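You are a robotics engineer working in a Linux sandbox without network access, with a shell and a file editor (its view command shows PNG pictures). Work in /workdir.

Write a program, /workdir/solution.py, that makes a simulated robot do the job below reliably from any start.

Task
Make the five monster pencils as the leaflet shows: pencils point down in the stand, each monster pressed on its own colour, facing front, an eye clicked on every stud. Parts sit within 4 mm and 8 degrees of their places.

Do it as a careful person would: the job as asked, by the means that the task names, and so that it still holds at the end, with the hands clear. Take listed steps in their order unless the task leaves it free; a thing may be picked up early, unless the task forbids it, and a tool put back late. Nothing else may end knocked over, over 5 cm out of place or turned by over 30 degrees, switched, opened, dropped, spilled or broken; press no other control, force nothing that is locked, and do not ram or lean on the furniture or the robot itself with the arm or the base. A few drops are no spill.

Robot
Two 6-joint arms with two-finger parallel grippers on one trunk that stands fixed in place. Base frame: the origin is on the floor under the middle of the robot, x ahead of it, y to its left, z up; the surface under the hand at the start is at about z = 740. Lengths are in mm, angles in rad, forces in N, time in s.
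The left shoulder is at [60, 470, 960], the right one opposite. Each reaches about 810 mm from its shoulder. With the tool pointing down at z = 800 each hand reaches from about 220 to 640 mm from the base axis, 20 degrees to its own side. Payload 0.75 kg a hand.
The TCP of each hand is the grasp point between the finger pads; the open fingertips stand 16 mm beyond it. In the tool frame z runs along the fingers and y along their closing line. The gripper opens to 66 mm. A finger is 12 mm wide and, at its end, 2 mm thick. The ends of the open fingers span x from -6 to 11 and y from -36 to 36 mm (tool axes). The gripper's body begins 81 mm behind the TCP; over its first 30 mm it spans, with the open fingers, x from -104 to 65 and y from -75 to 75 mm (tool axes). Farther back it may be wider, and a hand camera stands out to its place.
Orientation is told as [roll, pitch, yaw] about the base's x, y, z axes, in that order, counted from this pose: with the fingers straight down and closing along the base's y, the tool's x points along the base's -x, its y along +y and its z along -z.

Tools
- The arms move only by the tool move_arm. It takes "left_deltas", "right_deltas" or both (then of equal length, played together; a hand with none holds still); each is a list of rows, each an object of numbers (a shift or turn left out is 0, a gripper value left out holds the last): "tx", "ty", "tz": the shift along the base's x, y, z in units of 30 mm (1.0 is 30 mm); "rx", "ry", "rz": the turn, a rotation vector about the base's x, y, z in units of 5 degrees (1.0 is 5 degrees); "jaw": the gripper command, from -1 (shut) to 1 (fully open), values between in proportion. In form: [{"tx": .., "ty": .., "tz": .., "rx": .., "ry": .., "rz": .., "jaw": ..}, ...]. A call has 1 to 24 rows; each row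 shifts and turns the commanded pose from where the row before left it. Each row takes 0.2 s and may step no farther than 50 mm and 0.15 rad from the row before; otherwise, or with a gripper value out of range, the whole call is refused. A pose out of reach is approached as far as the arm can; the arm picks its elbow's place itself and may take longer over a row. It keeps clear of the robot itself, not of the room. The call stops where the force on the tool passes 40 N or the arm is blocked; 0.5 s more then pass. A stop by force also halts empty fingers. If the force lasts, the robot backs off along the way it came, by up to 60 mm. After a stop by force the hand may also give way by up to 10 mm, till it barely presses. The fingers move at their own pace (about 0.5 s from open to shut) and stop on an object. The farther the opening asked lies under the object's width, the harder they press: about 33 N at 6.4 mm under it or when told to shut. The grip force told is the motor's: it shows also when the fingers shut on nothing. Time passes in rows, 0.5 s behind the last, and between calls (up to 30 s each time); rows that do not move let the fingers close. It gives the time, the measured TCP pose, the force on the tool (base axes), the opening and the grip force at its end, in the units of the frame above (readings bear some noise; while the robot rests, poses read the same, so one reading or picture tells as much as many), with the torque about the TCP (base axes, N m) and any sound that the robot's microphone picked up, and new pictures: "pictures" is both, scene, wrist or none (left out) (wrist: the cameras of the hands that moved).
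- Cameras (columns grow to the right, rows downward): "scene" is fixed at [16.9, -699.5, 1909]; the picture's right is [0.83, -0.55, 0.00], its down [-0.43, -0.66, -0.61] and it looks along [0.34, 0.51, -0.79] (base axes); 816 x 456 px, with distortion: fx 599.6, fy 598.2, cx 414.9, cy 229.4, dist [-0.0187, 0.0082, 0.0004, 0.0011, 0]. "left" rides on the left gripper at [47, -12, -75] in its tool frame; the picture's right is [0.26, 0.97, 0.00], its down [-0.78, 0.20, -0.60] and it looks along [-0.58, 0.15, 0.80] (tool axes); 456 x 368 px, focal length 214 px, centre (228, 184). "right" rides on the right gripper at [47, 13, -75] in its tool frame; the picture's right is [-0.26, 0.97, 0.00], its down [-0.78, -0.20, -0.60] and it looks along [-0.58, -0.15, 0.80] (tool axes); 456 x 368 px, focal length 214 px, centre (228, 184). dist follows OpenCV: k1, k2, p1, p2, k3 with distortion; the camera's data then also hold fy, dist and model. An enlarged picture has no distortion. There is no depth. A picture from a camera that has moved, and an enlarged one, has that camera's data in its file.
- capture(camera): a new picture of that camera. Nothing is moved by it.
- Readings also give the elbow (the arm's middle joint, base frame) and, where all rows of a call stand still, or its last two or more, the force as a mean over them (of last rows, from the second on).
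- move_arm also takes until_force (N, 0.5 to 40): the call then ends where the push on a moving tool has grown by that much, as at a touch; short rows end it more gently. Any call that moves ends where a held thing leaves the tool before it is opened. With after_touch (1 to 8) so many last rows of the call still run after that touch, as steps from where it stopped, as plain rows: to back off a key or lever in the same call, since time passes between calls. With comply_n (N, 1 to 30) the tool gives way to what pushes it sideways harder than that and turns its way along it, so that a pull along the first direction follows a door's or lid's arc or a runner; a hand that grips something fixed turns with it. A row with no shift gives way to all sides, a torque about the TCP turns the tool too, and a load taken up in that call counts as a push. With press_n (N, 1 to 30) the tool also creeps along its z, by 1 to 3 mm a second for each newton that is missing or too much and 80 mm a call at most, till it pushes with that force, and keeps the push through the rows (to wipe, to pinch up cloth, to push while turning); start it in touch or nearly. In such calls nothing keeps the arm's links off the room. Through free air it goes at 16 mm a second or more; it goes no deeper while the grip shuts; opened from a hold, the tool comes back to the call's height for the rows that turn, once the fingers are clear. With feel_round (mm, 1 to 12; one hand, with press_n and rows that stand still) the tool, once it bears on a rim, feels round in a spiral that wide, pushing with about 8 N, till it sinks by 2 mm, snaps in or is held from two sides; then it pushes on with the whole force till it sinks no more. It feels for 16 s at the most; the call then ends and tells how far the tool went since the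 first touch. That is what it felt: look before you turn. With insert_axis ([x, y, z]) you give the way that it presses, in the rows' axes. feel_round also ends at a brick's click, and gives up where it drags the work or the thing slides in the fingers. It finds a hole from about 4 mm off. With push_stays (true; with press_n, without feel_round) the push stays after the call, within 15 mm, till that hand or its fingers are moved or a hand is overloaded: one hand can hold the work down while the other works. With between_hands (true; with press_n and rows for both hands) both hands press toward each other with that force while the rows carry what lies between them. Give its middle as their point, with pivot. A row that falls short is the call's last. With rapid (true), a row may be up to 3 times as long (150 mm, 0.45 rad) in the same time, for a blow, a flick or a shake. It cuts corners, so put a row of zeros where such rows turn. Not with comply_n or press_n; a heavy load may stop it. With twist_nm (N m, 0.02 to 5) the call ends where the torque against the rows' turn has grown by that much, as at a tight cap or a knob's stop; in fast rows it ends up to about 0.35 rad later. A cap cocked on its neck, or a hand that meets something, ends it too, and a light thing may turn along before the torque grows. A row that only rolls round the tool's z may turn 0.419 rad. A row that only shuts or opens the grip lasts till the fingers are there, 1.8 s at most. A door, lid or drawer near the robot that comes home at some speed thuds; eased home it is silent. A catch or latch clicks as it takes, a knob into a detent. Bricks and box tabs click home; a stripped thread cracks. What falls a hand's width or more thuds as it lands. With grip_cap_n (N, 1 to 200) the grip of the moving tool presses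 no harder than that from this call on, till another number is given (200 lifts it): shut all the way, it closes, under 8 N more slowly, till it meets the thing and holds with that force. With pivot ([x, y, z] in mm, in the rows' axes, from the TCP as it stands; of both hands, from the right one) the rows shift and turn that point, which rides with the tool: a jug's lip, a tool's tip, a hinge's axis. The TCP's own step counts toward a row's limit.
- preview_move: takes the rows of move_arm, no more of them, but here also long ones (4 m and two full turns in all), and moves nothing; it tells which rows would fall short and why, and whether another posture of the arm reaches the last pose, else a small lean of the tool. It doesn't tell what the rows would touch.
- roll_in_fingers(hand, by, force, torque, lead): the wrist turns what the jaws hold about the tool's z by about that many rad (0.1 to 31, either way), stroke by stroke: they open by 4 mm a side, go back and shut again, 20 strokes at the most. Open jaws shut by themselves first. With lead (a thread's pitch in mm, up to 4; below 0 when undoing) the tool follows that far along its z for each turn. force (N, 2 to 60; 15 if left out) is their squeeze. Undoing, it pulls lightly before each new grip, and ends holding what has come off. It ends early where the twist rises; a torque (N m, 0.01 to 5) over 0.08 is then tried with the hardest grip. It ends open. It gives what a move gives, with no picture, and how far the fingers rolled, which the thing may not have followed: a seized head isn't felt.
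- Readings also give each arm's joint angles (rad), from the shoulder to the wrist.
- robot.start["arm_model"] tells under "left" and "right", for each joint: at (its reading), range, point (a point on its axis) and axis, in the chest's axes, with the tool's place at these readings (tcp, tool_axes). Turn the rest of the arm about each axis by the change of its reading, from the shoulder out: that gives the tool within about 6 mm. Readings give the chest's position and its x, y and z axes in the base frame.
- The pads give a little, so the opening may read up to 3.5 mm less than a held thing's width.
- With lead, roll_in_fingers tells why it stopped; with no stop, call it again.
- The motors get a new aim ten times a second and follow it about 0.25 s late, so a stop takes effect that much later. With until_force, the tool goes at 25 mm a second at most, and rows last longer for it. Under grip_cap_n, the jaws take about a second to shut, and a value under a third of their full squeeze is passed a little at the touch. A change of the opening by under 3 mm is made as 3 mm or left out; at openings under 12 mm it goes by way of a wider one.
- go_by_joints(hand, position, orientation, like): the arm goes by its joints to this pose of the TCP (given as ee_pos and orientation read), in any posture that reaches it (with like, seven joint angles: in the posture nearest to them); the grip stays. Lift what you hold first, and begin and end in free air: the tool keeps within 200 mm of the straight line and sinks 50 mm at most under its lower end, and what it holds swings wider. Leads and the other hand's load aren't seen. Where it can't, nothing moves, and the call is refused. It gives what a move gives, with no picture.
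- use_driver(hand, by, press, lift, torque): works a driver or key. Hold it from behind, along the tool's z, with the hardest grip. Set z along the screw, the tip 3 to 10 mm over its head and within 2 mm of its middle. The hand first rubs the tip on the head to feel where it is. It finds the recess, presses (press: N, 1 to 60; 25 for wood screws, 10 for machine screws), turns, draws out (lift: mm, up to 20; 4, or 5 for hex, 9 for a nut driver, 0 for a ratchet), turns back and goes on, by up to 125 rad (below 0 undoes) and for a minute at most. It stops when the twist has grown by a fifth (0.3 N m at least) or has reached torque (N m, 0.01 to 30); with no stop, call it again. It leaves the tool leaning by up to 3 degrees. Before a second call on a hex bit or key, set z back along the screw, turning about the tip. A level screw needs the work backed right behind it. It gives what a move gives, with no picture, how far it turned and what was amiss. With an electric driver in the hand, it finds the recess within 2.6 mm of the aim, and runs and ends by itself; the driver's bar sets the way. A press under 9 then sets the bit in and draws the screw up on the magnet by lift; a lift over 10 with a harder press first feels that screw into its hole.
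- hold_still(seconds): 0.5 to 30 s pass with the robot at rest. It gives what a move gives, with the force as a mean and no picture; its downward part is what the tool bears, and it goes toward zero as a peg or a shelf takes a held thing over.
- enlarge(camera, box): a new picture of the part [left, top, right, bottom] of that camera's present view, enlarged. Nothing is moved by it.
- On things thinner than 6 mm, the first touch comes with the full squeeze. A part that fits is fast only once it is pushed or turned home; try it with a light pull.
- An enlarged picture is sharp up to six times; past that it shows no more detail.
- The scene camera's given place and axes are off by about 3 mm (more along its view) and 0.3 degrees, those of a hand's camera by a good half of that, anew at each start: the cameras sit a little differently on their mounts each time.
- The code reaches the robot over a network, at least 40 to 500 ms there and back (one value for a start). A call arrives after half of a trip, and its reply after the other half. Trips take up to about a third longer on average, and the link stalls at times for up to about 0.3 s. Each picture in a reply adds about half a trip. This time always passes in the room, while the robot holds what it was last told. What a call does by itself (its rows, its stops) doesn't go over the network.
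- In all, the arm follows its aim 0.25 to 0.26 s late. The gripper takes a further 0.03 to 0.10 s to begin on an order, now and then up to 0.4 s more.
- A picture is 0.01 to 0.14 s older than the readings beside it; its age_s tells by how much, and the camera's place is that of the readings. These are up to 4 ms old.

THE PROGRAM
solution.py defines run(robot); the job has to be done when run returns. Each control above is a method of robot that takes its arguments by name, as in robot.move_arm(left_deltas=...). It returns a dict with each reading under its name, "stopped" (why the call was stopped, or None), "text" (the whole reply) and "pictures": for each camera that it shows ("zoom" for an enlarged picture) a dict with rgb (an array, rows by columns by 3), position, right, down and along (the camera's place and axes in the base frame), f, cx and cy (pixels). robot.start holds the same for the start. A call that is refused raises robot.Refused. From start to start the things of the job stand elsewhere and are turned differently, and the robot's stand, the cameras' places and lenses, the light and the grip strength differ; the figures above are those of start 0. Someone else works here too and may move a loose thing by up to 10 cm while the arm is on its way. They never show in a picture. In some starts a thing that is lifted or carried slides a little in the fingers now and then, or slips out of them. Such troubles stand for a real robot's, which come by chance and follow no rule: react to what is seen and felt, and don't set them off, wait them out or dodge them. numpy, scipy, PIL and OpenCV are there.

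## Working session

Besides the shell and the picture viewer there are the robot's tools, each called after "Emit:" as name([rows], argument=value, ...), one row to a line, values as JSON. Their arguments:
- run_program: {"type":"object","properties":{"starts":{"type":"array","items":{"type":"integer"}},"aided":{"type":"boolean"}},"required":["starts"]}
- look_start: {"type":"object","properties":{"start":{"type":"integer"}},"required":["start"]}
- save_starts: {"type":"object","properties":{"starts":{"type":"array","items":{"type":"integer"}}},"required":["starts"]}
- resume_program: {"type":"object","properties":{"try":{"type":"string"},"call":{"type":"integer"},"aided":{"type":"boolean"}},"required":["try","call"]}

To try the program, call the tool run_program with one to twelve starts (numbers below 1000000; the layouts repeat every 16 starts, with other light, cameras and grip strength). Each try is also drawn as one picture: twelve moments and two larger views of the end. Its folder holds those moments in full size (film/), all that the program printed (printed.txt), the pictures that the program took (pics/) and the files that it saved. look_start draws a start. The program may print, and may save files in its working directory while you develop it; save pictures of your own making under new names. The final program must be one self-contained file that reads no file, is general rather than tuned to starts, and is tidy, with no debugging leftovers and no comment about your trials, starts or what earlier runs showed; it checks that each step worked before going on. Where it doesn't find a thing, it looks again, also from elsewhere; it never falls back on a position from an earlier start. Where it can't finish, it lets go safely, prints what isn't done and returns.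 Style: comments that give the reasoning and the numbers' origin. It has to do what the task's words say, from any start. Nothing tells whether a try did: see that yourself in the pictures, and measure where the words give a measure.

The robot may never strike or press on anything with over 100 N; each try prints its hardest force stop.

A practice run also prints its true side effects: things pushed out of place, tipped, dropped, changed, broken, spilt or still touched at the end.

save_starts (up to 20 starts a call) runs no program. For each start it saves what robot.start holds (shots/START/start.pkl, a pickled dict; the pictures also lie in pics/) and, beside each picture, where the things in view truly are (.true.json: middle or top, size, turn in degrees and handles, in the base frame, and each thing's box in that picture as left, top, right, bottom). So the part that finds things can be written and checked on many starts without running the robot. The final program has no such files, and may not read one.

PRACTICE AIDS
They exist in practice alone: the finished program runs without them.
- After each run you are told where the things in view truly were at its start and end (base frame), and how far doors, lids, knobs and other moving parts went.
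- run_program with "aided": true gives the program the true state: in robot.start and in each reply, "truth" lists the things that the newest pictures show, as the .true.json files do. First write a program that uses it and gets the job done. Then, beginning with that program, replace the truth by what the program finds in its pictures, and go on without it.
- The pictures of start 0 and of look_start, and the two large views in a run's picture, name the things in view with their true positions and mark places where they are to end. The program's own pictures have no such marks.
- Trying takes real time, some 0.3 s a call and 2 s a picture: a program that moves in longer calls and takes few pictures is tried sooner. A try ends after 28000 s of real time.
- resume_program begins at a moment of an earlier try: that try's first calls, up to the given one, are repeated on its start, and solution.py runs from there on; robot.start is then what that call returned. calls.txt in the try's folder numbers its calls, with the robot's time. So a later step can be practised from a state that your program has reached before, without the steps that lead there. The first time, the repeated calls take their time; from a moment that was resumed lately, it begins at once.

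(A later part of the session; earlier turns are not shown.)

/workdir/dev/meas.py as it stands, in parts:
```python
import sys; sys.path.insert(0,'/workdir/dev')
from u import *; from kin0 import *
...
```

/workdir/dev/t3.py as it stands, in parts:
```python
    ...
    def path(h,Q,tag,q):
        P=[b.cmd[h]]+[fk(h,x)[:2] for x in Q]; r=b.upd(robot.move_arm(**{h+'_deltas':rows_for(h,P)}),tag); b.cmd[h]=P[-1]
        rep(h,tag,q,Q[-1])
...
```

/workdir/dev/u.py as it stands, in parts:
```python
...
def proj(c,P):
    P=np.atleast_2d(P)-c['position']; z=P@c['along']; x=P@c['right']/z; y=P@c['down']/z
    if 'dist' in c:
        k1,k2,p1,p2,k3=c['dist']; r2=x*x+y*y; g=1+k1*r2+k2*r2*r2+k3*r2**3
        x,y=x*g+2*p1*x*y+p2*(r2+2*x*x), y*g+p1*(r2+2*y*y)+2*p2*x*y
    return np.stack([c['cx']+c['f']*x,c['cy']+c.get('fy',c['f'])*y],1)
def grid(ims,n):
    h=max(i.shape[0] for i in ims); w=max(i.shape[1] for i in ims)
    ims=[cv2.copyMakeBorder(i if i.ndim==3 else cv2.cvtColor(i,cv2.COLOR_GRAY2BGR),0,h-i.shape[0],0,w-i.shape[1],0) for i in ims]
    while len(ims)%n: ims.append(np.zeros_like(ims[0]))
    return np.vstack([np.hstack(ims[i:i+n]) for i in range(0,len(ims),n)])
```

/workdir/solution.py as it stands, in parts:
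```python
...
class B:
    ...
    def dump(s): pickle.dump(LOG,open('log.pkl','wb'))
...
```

View /tmp/a.png

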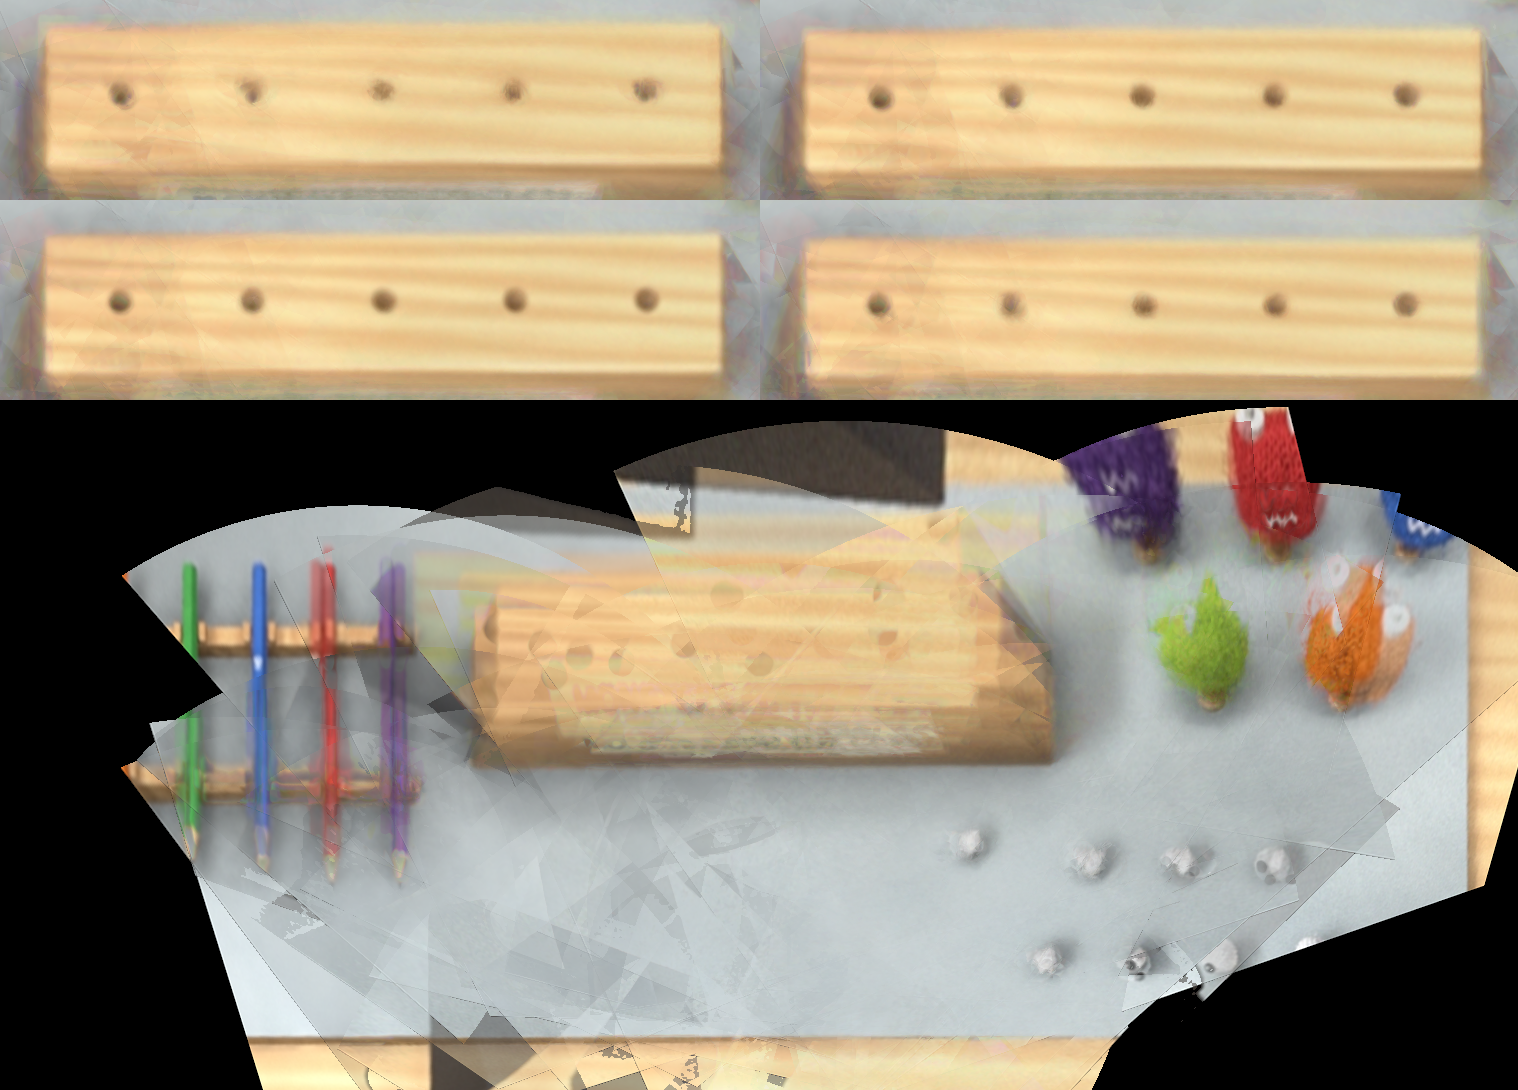

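```bash
cd /workdir; cat > dev/lib1.py <<'E'
import numpy as np, cv2, pickle, time
from scipy.spatial.transform import Rotation as Rot
np.set_printoptions(suppress=True,precision=1,linewidth=170)
OUT=open('o.txt','w',buffering=1)
def log(*a): print(*a,file=OUT)
UP=np.array([0,0,1.])
def Rz(a): c,s=np.cos(a),np.sin(a); return np.array([[c,-s,0],[s,c,0],[0,0,1.]])
def Ry(a): c,s=np.cos(a),np.sin(a); return np.array([[c,0,s],[0,1,0],[-s,0,c]])
R0=np.diag([-1.,1.,-1.])
def rotvec(R): return Rot.from_matrix(R).as_rotvec()
def rotm(v): return Rot.from_rotvec(v).as_matrix()
def tool(az,tilt,roll=0): return Rz(np.radians(az))@Ry(-np.radians(tilt))@R0@Rz(np.radians(roll))
LO=np.array([-3.05,-1.81,0.035,-3.05,-1.83,-3.05]); HI=np.array([3.05,1.22,3.1,3.05,2.199,3.05])
L1=np.hypot(59.55,300); A1=np.arctan2(59.55,300)
BAND=np.array([3,34,14,8,8,8])*1e-3
class Arm:
    def __init__(a,bot,name):
        a.bot,a.name=bot,name; a.s=1 if name=='right' else -1; a.S=np.array([60,-470.*a.s,960]); a.off=np.zeros(6); a.slack=np.zeros(6)
    def fk(a,q):
        s=a.s; A=Rz(s*q[0]); E=a.S+A@Ry(q[1])@np.array([59.55,0,300]); F=A@Ry(q[1]+q[2]); W=E+F[:,2]*300
        R=F@Rz(s*q[3])@Ry(q[4])@Rz(s*q[5]); return W+R[:,2]*199.7,R
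    def ik(a,p,R,g=1):
        s=a.s; W=np.array(p)-R[:,2]*199.7-a.S; az=np.arctan2(W[1],W[0]); r=np.hypot(W[0],W[1]); c=(W@W-L1*L1-300**2)/(2*L1*300)
        if abs(c)>1: return None
        b=np.arccos(c); up=np.arctan2(r,W[2])-np.arctan2(300*np.sin(b),L1+300*c); M=(Rz(az)@Ry(up+b)).T@R
        return np.array([s*az,up-A1,b+A1,s*np.arctan2(g*M[1,2],g*M[0,2]),g*np.arccos(np.clip(M[2,2],-1,1)),s*np.arctan2(g*M[2,1],-g*M[2,0])])
    def read(a,r):
        n=a.name
        if n+'_ee_pos' not in r: return
        j=np.delete(r[n+'_joint angles'],2); q=a.ik(r[n+'_ee_pos'],Rot.from_euler('xyz',r[n+'_orientation']).as_matrix()@R0,np.sign(j[4]) or 1)
        a.q=q if q is not None and np.abs(q-j).max()<.05 else j
        a.gap=r[n+'_finger_gap']; a.F=np.array(r[n+'_force']); a.grip=r[n+'_grasp_force']
    def pose(a): return a.fk(a.q+a.off)
    def send(a,Q,jaw=None,hold=0,**kw):
        P=[a.fk(q) for q in [a.aim]+list(Q)]; rows=[]
        for (p0,Ra),(p1,Rb) in zip(P[:-1],P[1:]):
            rows.append(dict(zip(['tx','ty','tz','rx','ry','rz'],map(float,np.r_[(p1-p0)/30,np.degrees(rotvec(Rb@Ra.T))/5]))))
        rows+=[{'tx':0.} for _ in range(hold)]
        if jaw is not None: rows[0]['jaw']=float(np.clip(jaw/33-1,-1,1))
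        while rows:
            r=a.bot.call('move_arm',**{a.name+'_deltas':rows[:24]},**kw); rows=rows[24:]
            if r['stopped']: log('STOP',r['stopped']); a.aim=a.q.copy(); a.slack[:]=0; return r
        if len(Q): a.aim=Q[-1].copy()
        return r
    def dense(a,Q,step=35,rstep=.11):
        out=[]
        for q0,q1 in zip(Q[:-1],Q[1:]):
            n=1
            while True:
                S=[q0+(q1-q0)*k/n for k in range(n+1)]; P=[a.fk(q) for q in S]
                w=max(max(np.linalg.norm(x[0]-y[0])/step,np.linalg.norm(rotvec(x[1]@y[1].T))/rstep) for x,y in zip(P[:-1],P[1:])); w=max(w,np.abs(q1-q0).max()/n/.16)
                if w<=1: break
                n=max(n+1,int(n*w))
            out+=S[1:]
        return out
    def follow(a,Q,**kw):
        "Q: wanted read joints; the aim leads each by half its dead band"
        prev=a.q; C=[]; base=a.aim-a.q-a.slack; base=-np.array([0,12,3,0,0,0])*1e-3 if kw.pop('fresh',False) else base
        for q in Q:
            a.slack=np.clip(a.slack+(q-prev)*6,-BAND/2,BAND/2); prev=q; C.append(q+base+a.slack)
        step=kw.pop('step',40)
        return a.send(a.dense([a.aim]+C,step,.13),**kw)
    def joint_to(a,p,R,**kw):
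        q=a.ik(p,R)-a.off; log('joint_to',a.name,np.array(p).round(),np.round(q,2).tolist())
        return a.follow(a.dense([a.q,q]),fresh=True,**kw)
    def line(a,p,R=None,step=30,**kw):
        p0,Ra=a.pose(); R=Ra if R is None else R; w=rotvec(R@Ra.T); p=np.array(p,float)
        n=int(max(1,np.ceil(np.linalg.norm(p-p0)/step),np.ceil(np.linalg.norm(w)/.1)))
        return a.follow([a.ik(p0+(p-p0)*k/n,rotm(w*k/n)@Ra)-a.off for k in range(1,n+1)],**kw)
    def err(a,p,R):
        pm,Rm=a.pose(); return np.r_[p-pm,np.degrees(rotvec(R@Rm.T))]
    def settle(a,p,R,tol=(.4,.4,1.5,.6,.6,.6),tries=6):
        tol=np.array(tol); p=np.array(p,float)
        for k in range(tries):
            e=a.err(p,R)
            if (np.abs(e)<tol).all(): break
            pm,Rm=a.pose(); J=np.zeros((6,6))
            for i in range(6):
                q=a.q+a.off; q[i]+=1e-4; pp,RR=a.fk(q); J[:,i]=np.r_[pp-pm,np.degrees(rotvec(RR@Rm.T))]/1e-4/tol
            best=None
            for m in range(1,64):
                I=[i for i in range(6) if m>>i&1]; d=np.zeros(6); d[I]=np.linalg.solve(J[:,I].T@J[:,I]+np.eye(len(I))*100,J[:,I].T@(e/tol))
                take=(np.sign(d)*BAND/2-a.slack)*(d!=0)
                c=((J@d-e/tol)**2).sum()+((np.linalg.norm(J,axis=0)*(.12*np.abs(take)+.15*np.abs(d)))**2).sum()
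                if best is None or c<best[0]: best=(c,d,take)
            _,d,take=best; q0=a.q.copy(); a.send([a.aim+d+take*.8],hold=1)
            a.slack=np.clip(a.slack+d+take*.8-(a.q-q0),-BAND/2,BAND/2); mv=np.abs(a.q-q0)>2e-3; a.slack[mv&(d!=0)]=(np.sign(d)*BAND/2)[mv&(d!=0)]
        log(' settle',a.name,k,a.err(p,R))
    def jaw(a,mm,hold=4,**kw): return a.send([],jaw=mm,hold=hold,**kw)
    def sync(a):
        p,R=a.fk(a.aim); a.bot.call('go_by_joints',hand=a.name,position=p.tolist(),orientation=Rot.from_matrix(R@R0.T).as_euler('xyz').tolist(),like=np.insert(a.aim,2,0).tolist())
class Bot:
    def __init__(b,robot):
        b.r=robot; b.L,b.R=Arm(b,'left'),Arm(b,'right'); b.truth=robot.start.get('truth'); b.n=0
        for a in (b.L,b.R):
            a.read(robot.start); a.aim=a.q.copy()
    def call(b,name,**kw):
        r=getattr(b.r,name)(**kw); b.n+=1
        for a in (b.L,b.R): a.read(r)
        b.truth=r.get('truth',b.truth)
        extra=[l for l in r['text'].split('\n') if not l.startswith(('time','left','right','chest','taken')) and 'times; it' not in l]
        if extra: log('   >>',b.n,extra)
        return r
    def near(b,name,p):
        T=[t for t in b.truth if name in t['name']]
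        t=min(T,key=lambda t:np.linalg.norm(np.array(t['centre'])-p)); return t['centre'],t['yaw'],t['tilt']
    def look(b,a,P,half,name=None):
        "zoom on point P, half-width in mm"
        if a is None: c=b.r.start['pictures']['scene']; pos=c['position']; C=np.stack([c['right'],c['down'],c['along']],1); W,H=816,456
        else:
            p,R=a.pose(); pos=p+R@[47,12.6*a.s,-75]; r=np.array([-.254*a.s,.967,0]); al=np.array([-.577,-.152*a.s,.803]); C=R@np.stack([r,np.cross(al,r),al],1); c=dict(f=214.5,cx=228,cy=184); W,H=456,368
        Y=C.T@(np.array(P)-pos); u,v=c['f']*Y[:2]/Y[2]+[c['cx'],c['cy']]; h=c['f']*half/Y[2]
        box=[int(max(0,u-h)),int(max(0,v-h*H/W)),int(min(W,u+h)),int(min(H,v+h*H/W))]
        try: r=b.call('enlarge',camera=a.name if a else 'scene',box=box)
        except b.r.Refused as e: log('refused',e,box); return
        if name: cv2.imwrite(name+'.png',r['pictures']['zoom']['rgb'][:,:,::-1])
        return r['pictures']['zoom']
def cal0(b):
    b.L.off=np.radians([-0.63,-0.13,0.11,1.58,1.71,2.26]); b.R.off=np.radians([-0.22,-0.47,0.04,0.75,0.77,0.68])
HOLES=np.array([[520,150-66*k,805.] for k in range(5)])
E
cat > dev/t4.py <<'E'
def run(robot):
    b=Bot(robot); cal0(b); L,R_=b.L,b.R
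    R_.joint_to([300,-300,1000],tool(0,0)); L.sync(); R_.sync()
    for y,k,miss in ((347,0,(0,0)),(309,3,(3,0)),(271,4,(0,-3))):
        Rg=tool(0,-20); g=np.array([515,y,772.])
        L.joint_to(g+[0,0,70],Rg,jaw=26); L.line(g+[0,0,15],Rg,step=15); L.settle(g+[0,0,10],Rg,tol=(1,1,3,1,1,1)); L.line(g,Rg,step=4); L.settle(g,Rg,tol=(1,1,1.5,1,1,1))
        if k==0: b.look(None,g+[0,0,80],260,'a0')
        L.jaw(0); p,R=L.pose(); log('gap',L.gap,L.grip,p,b.near('pencil',g))
        tip=R.T@(np.array([419.5,y,767])-p); ax=R.T@np.array([1.,0,0])
        L.line(g+[-20,0,120],Rg); p,R=L.pose(); b.call('capture',camera='scene'); log('lifted',p+R@(tip+87.5*ax),b.near('pencil',p))
        az={0:5,3:-20,4:-30}[k]; Rp=tool(az,70); Rp=rotm(np.cross(Rp@ax,UP))@Rp; H=HOLES[k]+[*miss,0]; t=H-Rp@tip
        L.joint_to(t+[-40,0,110],Rp); L.line(t+[0,0,25],Rp); L.settle(t+[0,0,12],Rp)
        p,R=L.pose(); b.look(None,H+[0,0,70],220,f'b{k}'); log('hover',p+R@(tip+87.5*ax),b.near('pencil',p))
        if k==0: b.look(L,L.pose()[0],90,'c0')
        for z in (0,-10,-20,-30,-40,-48,-56):
            r=L.line(t+[0,0,z],Rp,step=5); p,R=L.pose(); log(z,L.err(t+[0,0,z],Rp),'F',L.F,b.near('pencil',p))
            if r['stopped']: break
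        L.jaw(30); log('released',b.near('pencil',p))
        p,R=L.pose(); L.line(p-R[:,2]*70+[0,0,20]); log('back',b.near('pencil',p)); b.look(None,H+[0,0,70],220,f'd{k}')
        L.line(L.pose()[0]+[-80,30,80])
E
cat dev/lib1.py dev/t4.py > solution.py
```

```text
(no output)
```

Emit:
run_program(starts=[0], aided=true)

```text
start 0: the program ran to its end; ended at 158 s after 89 calls; force stops 0; side effects: none; picture: runs/008_start0/film.png
truly, at the start (base frame, mm): class pencil middle [507.0, 347.0, 767.0], turned -90.0 degrees; class pencil middle [507.0, 233.0, 767.0], turned -90.0 degrees; class pencil middle [507.0, 385.0, 767.0], turned -90.0 degrees; class pencil middle [507.0, 309.0, 767.0], turned -90.0 degrees; class pencil middle [507.0, 271.0, 767.0], turned -90.0 degrees; knitted monster middle [530.0, -242.0, 792.0], turned -81.0 degrees; snap-on eye middle [442.0, -101.0, 758.0], turned -98.0 degrees; knitted monster middle [615.0, -205.0, 792.0], turned -90.0 degrees; snap-on eye middle [432.0, -172.0, 758.0], turned -107.0 degrees; snap-on eye middle [432.0, -223.0, 758.0], turned -126.0 degrees; knitted monster middle [530.0, -317.0, 792.0], turned -93.0 degrees; snap-on eye middle [432.0, -276.0, 758.0], turned -97.0 degrees; snap-on eye middle [377.0, -145.0, 758.0], turned -126.0 degrees; knitted monster middle [615.0, -355.0, 792.0], turned -104.0 degrees; snap-on eye middle [377.0, -199.0, 758.0], turned -50.0 degrees; knitted monster middle [615.0, -280.0, 792.0], turned -85.0 degrees
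truly, at the end (base frame, mm): class pencil middle [580.0, 1.0, 842.0], turned -132.0 degrees; class pencil middle [504.0, 155.0, 767.0], turned -91.0 degrees; class pencil middle [507.0, 307.0, 767.0], turned -91.0 degrees; class pencil middle [637.0, -146.0, 753.0], turned 135.0 degrees; class pencil middle [485.0, -102.0, 791.0], turned -74.0 degrees; knitted monster middle [516.0, -321.0, 792.0], turned -125.0 degrees; snap-on eye middle [431.0, -177.0, 758.0], turned -99.0 degrees; knitted monster middle [601.0, -286.0, 792.0], turned -91.0 degrees; snap-on eye middle [419.0, -248.0, 758.0], turned -108.0 degrees; snap-on eye middle [418.0, -300.0, 758.0], turned -127.0 degrees; knitted monster middle [514.0, -396.0, 792.0], turned -95.0 degrees; snap-on eye middle [417.0, -352.0, 758.0], turned -99.0 degrees; snap-on eye middle [365.0, -220.0, 758.0], turned -128.0 degrees; knitted monster middle [598.0, -436.0, 792.0], turned -105.0 degrees; snap-on eye middle [364.0, -274.0, 758.0], turned -51.0 degrees; knitted monster middle [600.0, -361.0, 792.0], turned -87.0 degrees
```

```bash
cd /workdir; cat > dev/show.py <<'E'
import sys,glob; sys.path.insert(0,'/workdir/dev')
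from u import *
d=sys.argv[1]; n=int(sys.argv[2]); sc=float(sys.argv[3]); f=[x for p in sys.argv[4:] for x in sorted(glob.glob(f'/workdir/runs/{d}/{p}'))]
ims=[]
for x in f:
    im=cv2.resize(cv2.imread(x),None,fx=sc,fy=sc,interpolation=cv2.INTER_AREA); cv2.putText(im,x.split('/')[-1][:-4],(3,14),0,.5,(0,255,255),1); ims.append(im)
cv2.imwrite('/tmp/a.png',grid(ims,n))
E
cat runs/008_start0/o.txt | sed 's/  */ /g'; python3 dev/show.py 008_start0 3 .65 '[a-d]?.png'
```

```text
joint_to right [ 300 -300 1000] [0.62, -0.18, 1.98, -0.01, 1.34, 0.6]
joint_to left [515. 347. 842.] [0.24, 0.79, 1.12, 0.05, 1.54, 0.18]
 settle left 1 [ 0.2 0.1 1.2 0.1 -0.3 0. ]
 settle left 1 [-0.6 -0.7 1.2 -0.2 0.2 -0.2]
gap 6.4 33.3 [516.1 347.5 770.3] ([507.0, 347.0, 767.0], -90.0, 90)
lifted [482.6 347.7 883.8] ([483.0, 348.0, 885.0], -90.0, 91)
joint_to left [ 477. 150. 1012.] [0.98, 0.31, 1.79, -1.53, 0.94, 1.95]
 settle left 3 [ 0.2 0. -0.1 -0.1 -0.4 -0.2]
hover [519.8 150. 904.6] ([526.0, 151.0, 899.0], -88.0, 0)
0 [ 0.6 0.2 -1.1 -0.1 0.2 0.1] F [ 1.8 -1.9 2.8] ([525.0, 151.0, 888.0], -89.0, 1)
-10 [ 0.6 -0.8 1.7 -0.2 0. -0.1] F [-5. 5.5 4.2] ([525.0, 152.0, 875.0], -89.0, 1)
-20 [-0.5 0.3 -0.6 0.1 0. -0.1] F [-6.8 6.8 3.9] ([526.0, 151.0, 867.0], -90.0, 1)
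-30 [-0.7 0.8 -1.9 0.2 0.2 0.2] F [ 1.7 -0.5 4.1] ([525.0, 150.0, 858.0], -113.0, 1)
-40 [ 0.2 0.4 0.8 0. -0.1 0.2] F [-3.9 5.5 4.7] ([524.0, 151.0, 846.0], -113.0, 1)
-48 [-0.2 0.7 -3.9 0. 0.4 0.2] F [-4.8 6.5 7.1] ([525.0, 151.0, 842.0], -113.0, 1)
-56 [ -2.8 1.2 -11.2 0.4 1.4 -0.1] F [-10. 9. 15.8] ([527.0, 150.0, 842.0], -114.0, 2)
released ([527.0, 150.0, 842.0], -114.0, 2)
back ([527.0, 150.0, 842.0], -114.0, 2)
joint_to left [515. 309. 842.] [0.31, 0.83, 1.04, 0.07, 1.57, 0.25]
 settle left 1 [ 0.2 0.1 1. -0.1 -0.2 -0.1]
 settle left 0 [ 0.3 -0.1 -0.1 -0.2 -0.2 -0.1]
gap 6.7 32.7 [514.6 309.2 771.4] ([507.0, 309.0, 767.0], -90.0, 90)
lifted [488.6 308.7 884.7] ([489.0, 309.0, 884.0], -90.0, 89)
joint_to left [ 479. -46. 1010.] [1.09, 0.64, 1.23, -1.39, 0.66, 1.57]
 settle left 5 [-0.5 0.9 0. -0.1 0.1 -0.4]
hover [523.6 -48.8 904.5] ([529.0, -48.0, 898.0], -102.0, 8)
0 [-0.8 1.9 -5.3 -0.1 0.6 0. ] F [ 0.4 -0.7 5.6] ([529.0, -49.0, 892.0], -101.0, 7)
-10 [ -0.8 2.2 -14.4 0.9 1.1 0.3] F [-1.5 -1.7 11.5] ([529.0, -49.0, 891.0], -80.0, 8)
-20 [ -0.6 1.8 -13. 0.8 1.1 0.2] F [-1.9 0.5 15.6] ([528.0, -49.0, 891.0], -80.0, 9)
-30 [ 0.8 1. 2.9 -0. -0.3 -0.1] F [-5.3 4.4 13.5] ([518.0, -45.0, 888.0], -81.0, 17)
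-40 [ 1.9 0.2 1.4 -0.1 -0.4 0. ] F [-2. -3.1 13.3] ([512.0, -42.0, 885.0], -82.0, 24)
-48 [ 1.8 0.3 5.3 -0.5 -0.4 -0. ] F [-10.9 10.6 14.4] ([499.0, -38.0, 871.0], -87.0, 41)
-56 [-0.5 0.9 -2.2 0.4 0.3 0.1] F [-6. 2. 12.1] ([501.0, -38.0, 870.0], -87.0, 42)
released ([620.0, -48.0, 781.0], -96.0, 63)
back ([620.0, -48.0, 781.0], -96.0, 63)
joint_to left [515. 271. 842.] [0.37, 0.88, 0.94, 0.09, 1.62, 0.31]
 settle left 1 [-0. -0. 1.8 0.1 -0.4 -0.1]
 settle left 5 [-0.1 -0.8 0.7 -0.3 -0.7 0.2]
gap 3.5 32.7 [515.5 271.8 770.9] ([508.0, 272.0, 774.0], -89.0, 88)
lifted [487.1 270.5 883.6] ([488.0, 271.0, 891.0], -89.0, 88)
joint_to left [ 477. -114. 1011.] [1.1, 0.8, 0.92, -1.17, 0.56, 1.25]
 settle left 5 [-0.2 0.2 1. 0. 0.5 -0.9]
hover [ 520.3 -117.1 903.5] ([520.0, -112.0, 897.0], -94.0, 2)
0 [ 0. 1.3 -5.8 -0.1 0.5 0.2] F [ 3.4 -8.2 6. ] ([519.0, -113.0, 892.0], -94.0, 2)
-10 [ -1. 1.2 -15.5 0.7 0.9 0.4] F [-2.4 3.7 11.2] ([520.0, -113.0, 892.0], -94.0, 1)
-20 [ -1.9 1.2 -13.3 1. 0.9 0.1] F [-4.7 9.3 15.2] ([518.0, -111.0, 892.0], -91.0, 3)
-30 [ 2.6 -0.1 10.1 -0.5 -0.5 -0.2] F [-5.5 6.5 13.5] ([491.0, -98.0, 885.0], -92.0, 24)
-40 [ 2.6 1.3 0.9 -0.2 -0.5 0.1] F [-10.3 10. 14.3] ([490.0, -98.0, 883.0], -92.0, 27)
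-48 [ 0.8 2.6 -7. 0.5 0.5 0.4] F [-9.3 10.4 16.1] ([491.0, -100.0, 883.0], -93.0, 27)
-56 [ -0.9 2.2 -13. 1.1 0.8 -0.2] F [-8.5 11.2 18.1] ([491.0, -98.0, 881.0], -93.0, 30)
released ([514.0, -103.0, 857.0], -102.0, 54)
back ([489.0, -102.0, 792.0], -60.0, 117)
```

View /tmp/a.png

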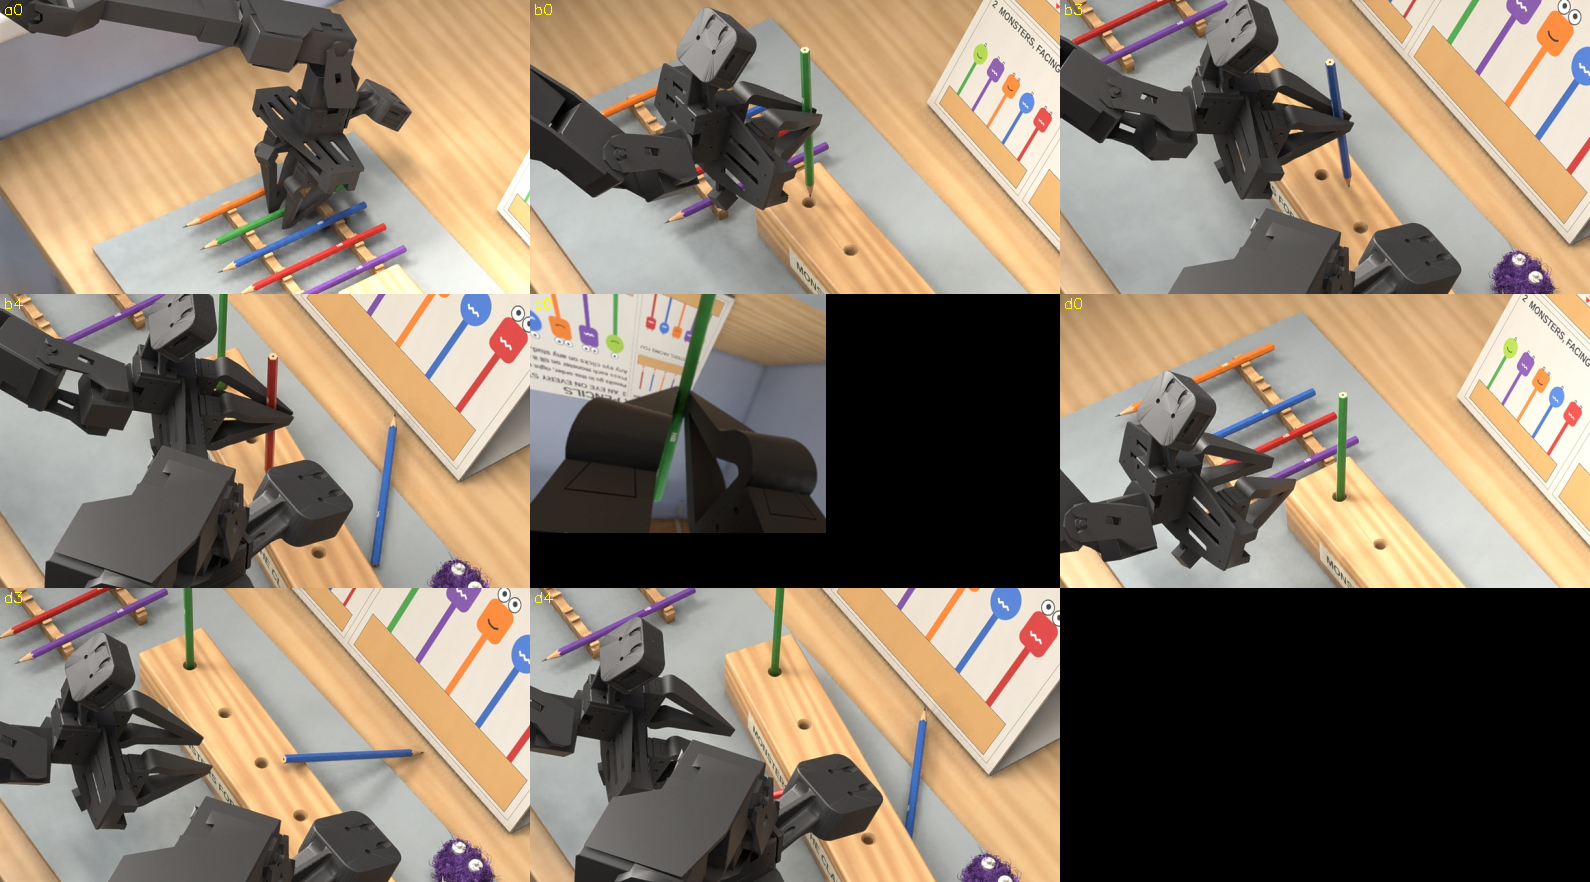

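View /workdir/runs/008_start0/film.png

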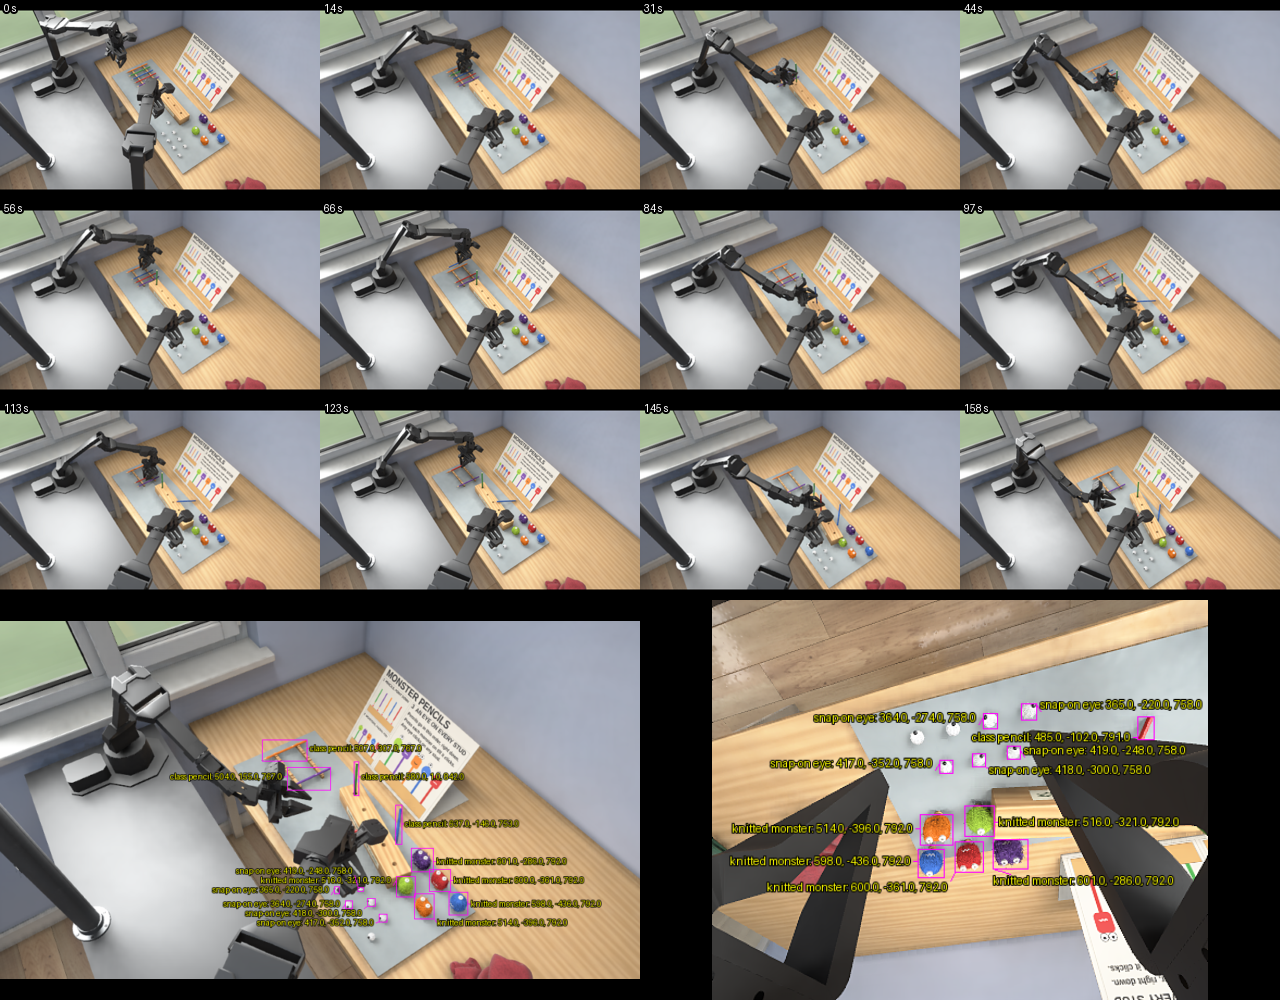

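```bash
cd /workdir; cat >> dev/lib1.py <<'E'
def shift0(b):
    for a in (b.L,b.R):
        a.pose=(lambda a:lambda:(a.fk(a.q+a.off)[0]+[5.7,0,0],a.fk(a.q+a.off)[1]))(a)
E
python3 - <<'E'
s=open('/workdir/dev/lib1.py').read()
s=s[:s.index('def shift0')]
s=s.replace("    def fk(a,q):","    D=np.array([5.7,0,0])\n    def fk(a,q):").replace("return W+R[:,2]*199.7,R","return W+R[:,2]*199.7+a.D,R").replace("W=np.array(p)-R[:,2]*199.7-a.S;","W=np.array(p)-R[:,2]*199.7-a.S-a.D;").replace("a.ik(r[n+'_ee_pos'],","a.ik(r[n+'_ee_pos']+a.D,").replace("position=p.tolist()","position=(p-a.D).tolist()").replace("[[520,150","[[525.7,150")
open('/workdir/dev/lib1.py','w').write(s)
E
cat > dev/t5.py <<'E'
def run(robot):
    b=Bot(robot); cal0(b); L,R_=b.L,b.R
    c=robot.start['pictures']['scene']; p=np.array([330,-250,1020.]); d=c['position']-p; d/=np.linalg.norm(d)
    z=np.array([1,0,0.])-d*d[0]; z/=np.linalg.norm(z); z=np.cross(d,np.cross([.5,-.5,-.7],d)); z/=np.linalg.norm(z)
    for n,R in (('hx',np.stack([d,np.cross(z,d),z],1)),('hy',np.stack([np.cross(d,z),d,z],1))):
        P=p+z*60; q=R_.ik(P,R); log(n,q*100)
        R_.joint_to(P,R); R_.settle(P,R,tries=2); pic=b.look(None,p-z*40,260,n); pickle.dump((pic,R_.pose()),open(n+'.pkl','wb'))
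    R_.joint_to([300,-380,1000],tool(0,0)); L.sync(); R_.sync()
    for y,k in ((271,4),(309,3),(385,2),(233,1),(347,0)):
        Rg=tool(0,-20); g=np.array([515,y,770.])
        L.joint_to(g+[-20,0,110],Rg,jaw=26); L.line(g+[0,0,15],Rg,step=25); L.settle(g+[0,0,10],Rg,tol=(1,1,3,1,1,1)); L.line(g,Rg,step=4)
        L.jaw(0); p,R=L.pose(); log('gap',L.gap,L.grip,p,b.near('pencil',g))
        tip=R.T@(np.array([419.5,y,767])-p); ax=R.T@np.array([1.,0,0])
        L.line(g+[-60,0,150],Rg); b.call('capture',camera='scene')
        az={0:5,1:0,2:-10,3:-20,4:-30}[k]; Rp=tool(az,70); Rp=rotm(np.cross(Rp@ax,UP))@Rp; H=HOLES[k]; t=H-Rp@tip
        L.joint_to(t+[-70,30,60],Rp); L.line(t+[0,0,25],Rp); L.settle(t+[0,0,12],Rp)
        p,R=L.pose(); b.call('capture',camera='scene'); log('hover',p+R@(tip+87.5*ax),b.near('pencil',p))
        for z in (-10,-40,-54):
            r=L.line(t+[0,0,z],Rp,step=5); p,R=L.pose(); log(z,L.err(t+[0,0,z],Rp),'F',L.F,b.near('pencil',p))
        L.jaw(30); p,R=L.pose(); L.line(p-R[:,2]*70+[0,0,20]); log('back',b.near('pencil',p))
        L.line([400,L.pose()[0][1]+40,990])
    b.look(None,HOLES[2]+[0,0,70],300,'d'); log([(t['centre'],t['yaw'],t['tilt']) for t in b.truth if 'pencil' in t['name']],b.n)
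E
cat dev/lib1.py dev/t5.py > solution.py
```

```text
(no output)
```

Emit:
run_program(starts=[0], aided=true)

```text
start 0: the program ran to its end; ended at 255 s after 129 calls; force stops 0; side effects: none; picture: runs/009_start0/film.png
truly, at the start (base frame, mm): class pencil middle [507.0, 347.0, 767.0], turned -90.0 degrees; class pencil middle [507.0, 233.0, 767.0], turned -90.0 degrees; class pencil middle [507.0, 385.0, 767.0], turned -90.0 degrees; class pencil middle [507.0, 309.0, 767.0], turned -90.0 degrees; class pencil middle [507.0, 271.0, 767.0], turned -90.0 degrees; knitted monster middle [530.0, -242.0, 792.0], turned -81.0 degrees; snap-on eye middle [442.0, -101.0, 758.0], turned -98.0 degrees; knitted monster middle [615.0, -205.0, 792.0], turned -90.0 degrees; snap-on eye middle [432.0, -172.0, 758.0], turned -107.0 degrees; snap-on eye middle [432.0, -223.0, 758.0], turned -126.0 degrees; knitted monster middle [530.0, -317.0, 792.0], turned -93.0 degrees; snap-on eye middle [432.0, -276.0, 758.0], turned -97.0 degrees; snap-on eye middle [377.0, -145.0, 758.0], turned -126.0 degrees; knitted monster middle [615.0, -355.0, 792.0], turned -104.0 degrees; snap-on eye middle [377.0, -199.0, 758.0], turned -50.0 degrees; knitted monster middle [615.0, -280.0, 792.0], turned -85.0 degrees
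truly, at the end (base frame, mm): class pencil middle [526.0, 150.0, 842.0], turned -55.0 degrees; class pencil middle [522.0, 87.0, 842.0], turned -88.0 degrees; class pencil middle [525.0, 18.0, 842.0], turned -66.0 degrees; class pencil middle [527.0, -47.0, 842.0], turned -123.0 degrees; class pencil middle [523.0, -113.0, 842.0], turned -87.0 degrees; snap-on eye middle [442.0, -101.0, 758.0], turned -98.0 degrees; knitted monster middle [615.0, -205.0, 792.0], turned -90.0 degrees; snap-on eye middle [432.0, -171.0, 758.0], turned -107.0 degrees; knitted monster middle [530.0, -317.0, 792.0], turned -93.0 degrees; snap-on eye middle [377.0, -145.0, 758.0], turned -126.0 degrees; knitted monster middle [615.0, -355.0, 792.0], turned -104.0 degrees; snap-on eye middle [377.0, -199.0, 758.0], turned -50.0 degrees; knitted monster middle [615.0, -280.0, 792.0], turned -85.0 degrees; snap-on eye middle [377.0, -249.0, 758.0], turned -111.0 degrees; snap-on eye middle [377.0, -302.0, 758.0], turned -95.0 degrees; monster pencil stand middle [525.0, 20.0, 777.0], turned -90.0 degrees
```

```bash
cd /workdir; cat runs/009_start0/o.txt | sed 's/  */ /g' | grep -v joint_to; cat > dev/hand.py <<'E'
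import sys; sys.path.insert(0,'/workdir/dev')
from u import *
ims=[]
for n,ax in (('hx',1),('hy',0)):
    pic,(p,R)=pickle.load(open(f'/workdir/runs/009_start0/{n}.pkl','rb'))
    Z,A=np.meshgrid(np.arange(-260,40,.4),np.arange(-130,110,.4)); P=p+Z.reshape(-1,1)*R[:,2]+A.reshape(-1,1)*R[:,ax]
    uv=proj(pic,P).astype(np.float32).reshape(*Z.shape,2); im=cv2.remap(pic['rgb'],uv[...,0],uv[...,1],cv2.INTER_CUBIC)[:,:,::-1].copy(); im=(255*(im/255.)**.6).astype(np.uint8)
    for z in range(-240,40,40): cv2.line(im,(int((z+260)/.4),0),(int((z+260)/.4),600),(0,0,255),1); cv2.putText(im,str(z),(int((z+260)/.4),12),0,.5,(0,0,0),1)
    for a in range(-120,110,40): cv2.line(im,(0,int((a+130)/.4)),(750,int((a+130)/.4)),(0,0,255),1); cv2.putText(im,str(a),(0,int((a+130)/.4)),0,.5,(0,0,0),1)
    ims.append(im)
cv2.imwrite('/tmp/a.png',grid(ims,2))
E
python3 dev/hand.py
```

```text
hx [102.4 31.4 184.3 -97.7 185.2 -33.7]
 settle right 1 [-0.4 -0.8 2.4 0.5 -0.1 -0.2]
hy [ 102.4 31.4 184.3 -97.7 185.2 -190.7]
 settle right 1 [-1.1 -0. 0.3 -0.5 -0.2 0.5]
 settle left 2 [-0.7 -0.1 0.4 0.2 -0.5 -0.3]
gap 3.5 33.5 [513.5 272.3 766. ] ([506.0, 272.0, 768.0], -91.0, 91)
 settle left 5 [-0.2 0.5 0.4 -0.5 -0.1 -0.4]
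hover [ 525.9 -114.5 904.1] ([524.0, -112.0, 902.0], -86.0, 1)
-10 [-0.2 1.8 -0.7 0.3 0.2 -0.1] F [-0.7 0.8 2.9] ([524.0, -113.0, 881.0], -86.0, 0)
-40 [ 0.1 0.8 -1.6 0. 0.1 0.3] F [-0.9 0.7 3.1] ([524.0, -112.0, 852.0], -87.0, 1)
-54 [-0.4 0.8 -5.8 0.5 0.5 0.1] F [-4.7 8.3 7. ] ([525.0, -112.0, 842.0], -87.0, 0)
back ([523.0, -113.0, 842.0], -87.0, 2)
 settle left 1 [-0.9 0.3 0.5 0.3 -0.1 -0.1]
gap 4.3 32.4 [515. 310. 768.6] ([507.0, 310.0, 770.0], -91.0, 89)
 settle left 5 [ 0.5 0.1 0.2 -0.3 0.1 -1. ]
hover [525.3 -48. 904.3] ([519.0, -44.0, 904.0], -137.0, 1)
-10 [ 0.9 3. -10.7 0.5 0.8 0.2] F [-0.4 -2.8 6.7] ([518.0, -47.0, 892.0], -139.0, 1)
-40 [ -5. 3.4 -25.9 1.7 1.7 0. ] F [-4.3 6.7 16.2] ([522.0, -46.0, 892.0], -140.0, 3)
-54 [ 2.4 2.5 -10.1 0.5 0.9 0.4] F [-4.9 6.2 22.6] ([488.0, -35.0, 886.0], -138.0, 21)
back ([527.0, -47.0, 842.0], -123.0, 2)
 settle left 1 [-0.7 0. 0.1 0. -0.3 -0.1]
gap 5.0 33.3 [515.2 386.1 767.7] ([507.0, 386.0, 767.0], -90.0, 90)
 settle left 5 [ 0.2 0. 0. -0.2 0.2 -0.7]
hover [525.6 18. 904.5] ([522.0, 20.0, 904.0], -65.0, 1)
-10 [-0.5 0.8 -2.4 0.3 0.5 0.1] F [ 0.3 -3.2 3.7] ([523.0, 19.0, 884.0], -66.0, 0)
-40 [-1.9 -1. -4.6 0.2 0.5 -0.2] F [-2.5 6.7 4.3] ([524.0, 21.0, 856.0], -66.0, 0)
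-54 [-1.8 -0.1 -4.6 0.1 0.7 -0.1] F [-4. 8.6 8. ] ([524.0, 20.0, 842.0], -66.0, 1)
back ([525.0, 18.0, 842.0], -66.0, 2)
 settle left 4 [-0.6 0.4 0.3 -0.2 -0.4 0. ]
gap 4.6 33.4 [512.6 233.2 766.3] ([507.0, 234.0, 767.0], -90.0, 90)
 settle left 5 [-0.1 1.1 -0.4 0.1 0.4 -0.5]
hover [525.9 82.9 904.9] ([525.0, 84.0, 905.0], -89.0, 1)
-10 [ 0.9 1.1 -0.3 -0.2 -0.2 0.2] F [ 1.2 -2.3 3.6] ([524.0, 84.0, 883.0], -90.0, 1)
-40 [-0.1 -0.8 0.6 -0.1 -0. -0.2] F [-6.2 7.7 4.3] ([525.0, 86.0, 852.0], -90.0, 1)
-54 [-1.2 -0.3 -3.7 -0.1 0.4 -0.3] F [-8.1 10.1 6.8] ([526.0, 85.0, 842.0], -88.0, 1)
back ([522.0, 87.0, 842.0], -88.0, 2)
 settle left 3 [-0.9 0.1 0.9 -0.2 -0. 0. ]
gap 6.4 33.8 [516. 346.8 769.8] ([507.0, 347.0, 767.0], -90.0, 90)
 settle left 5 [ 0.3 -0.7 0.8 -0.5 -0.2 -0.6]
hover [525.4 150.8 903.7] ([526.0, 151.0, 903.0], -82.0, 1)
-10 [-0.1 1.7 -1.2 0.1 0.2 0.3] F [ 1.2 -1.5 2.4] ([525.0, 149.0, 883.0], -56.0, 1)
-40 [-0.6 -0.2 -0.4 0.1 0. 0.1] F [-4.9 8.1 3.6] ([525.0, 151.0, 852.0], -56.0, 1)
-54 [-1. -0.1 -4.2 0.1 0.5 -0.3] F [-4.3 6.9 7.6] ([525.0, 150.0, 842.0], -55.0, 2)
back ([526.0, 150.0, 842.0], -55.0, 2)
[([526.0, 150.0, 842.0], -55.0, 2), ([522.0, 87.0, 842.0], -88.0, 2), ([525.0, 18.0, 842.0], -66.0, 2), ([527.0, -47.0, 842.0], -123.0, 2), ([523.0, -113.0, 842.0], -87.0, 2)] 129
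```

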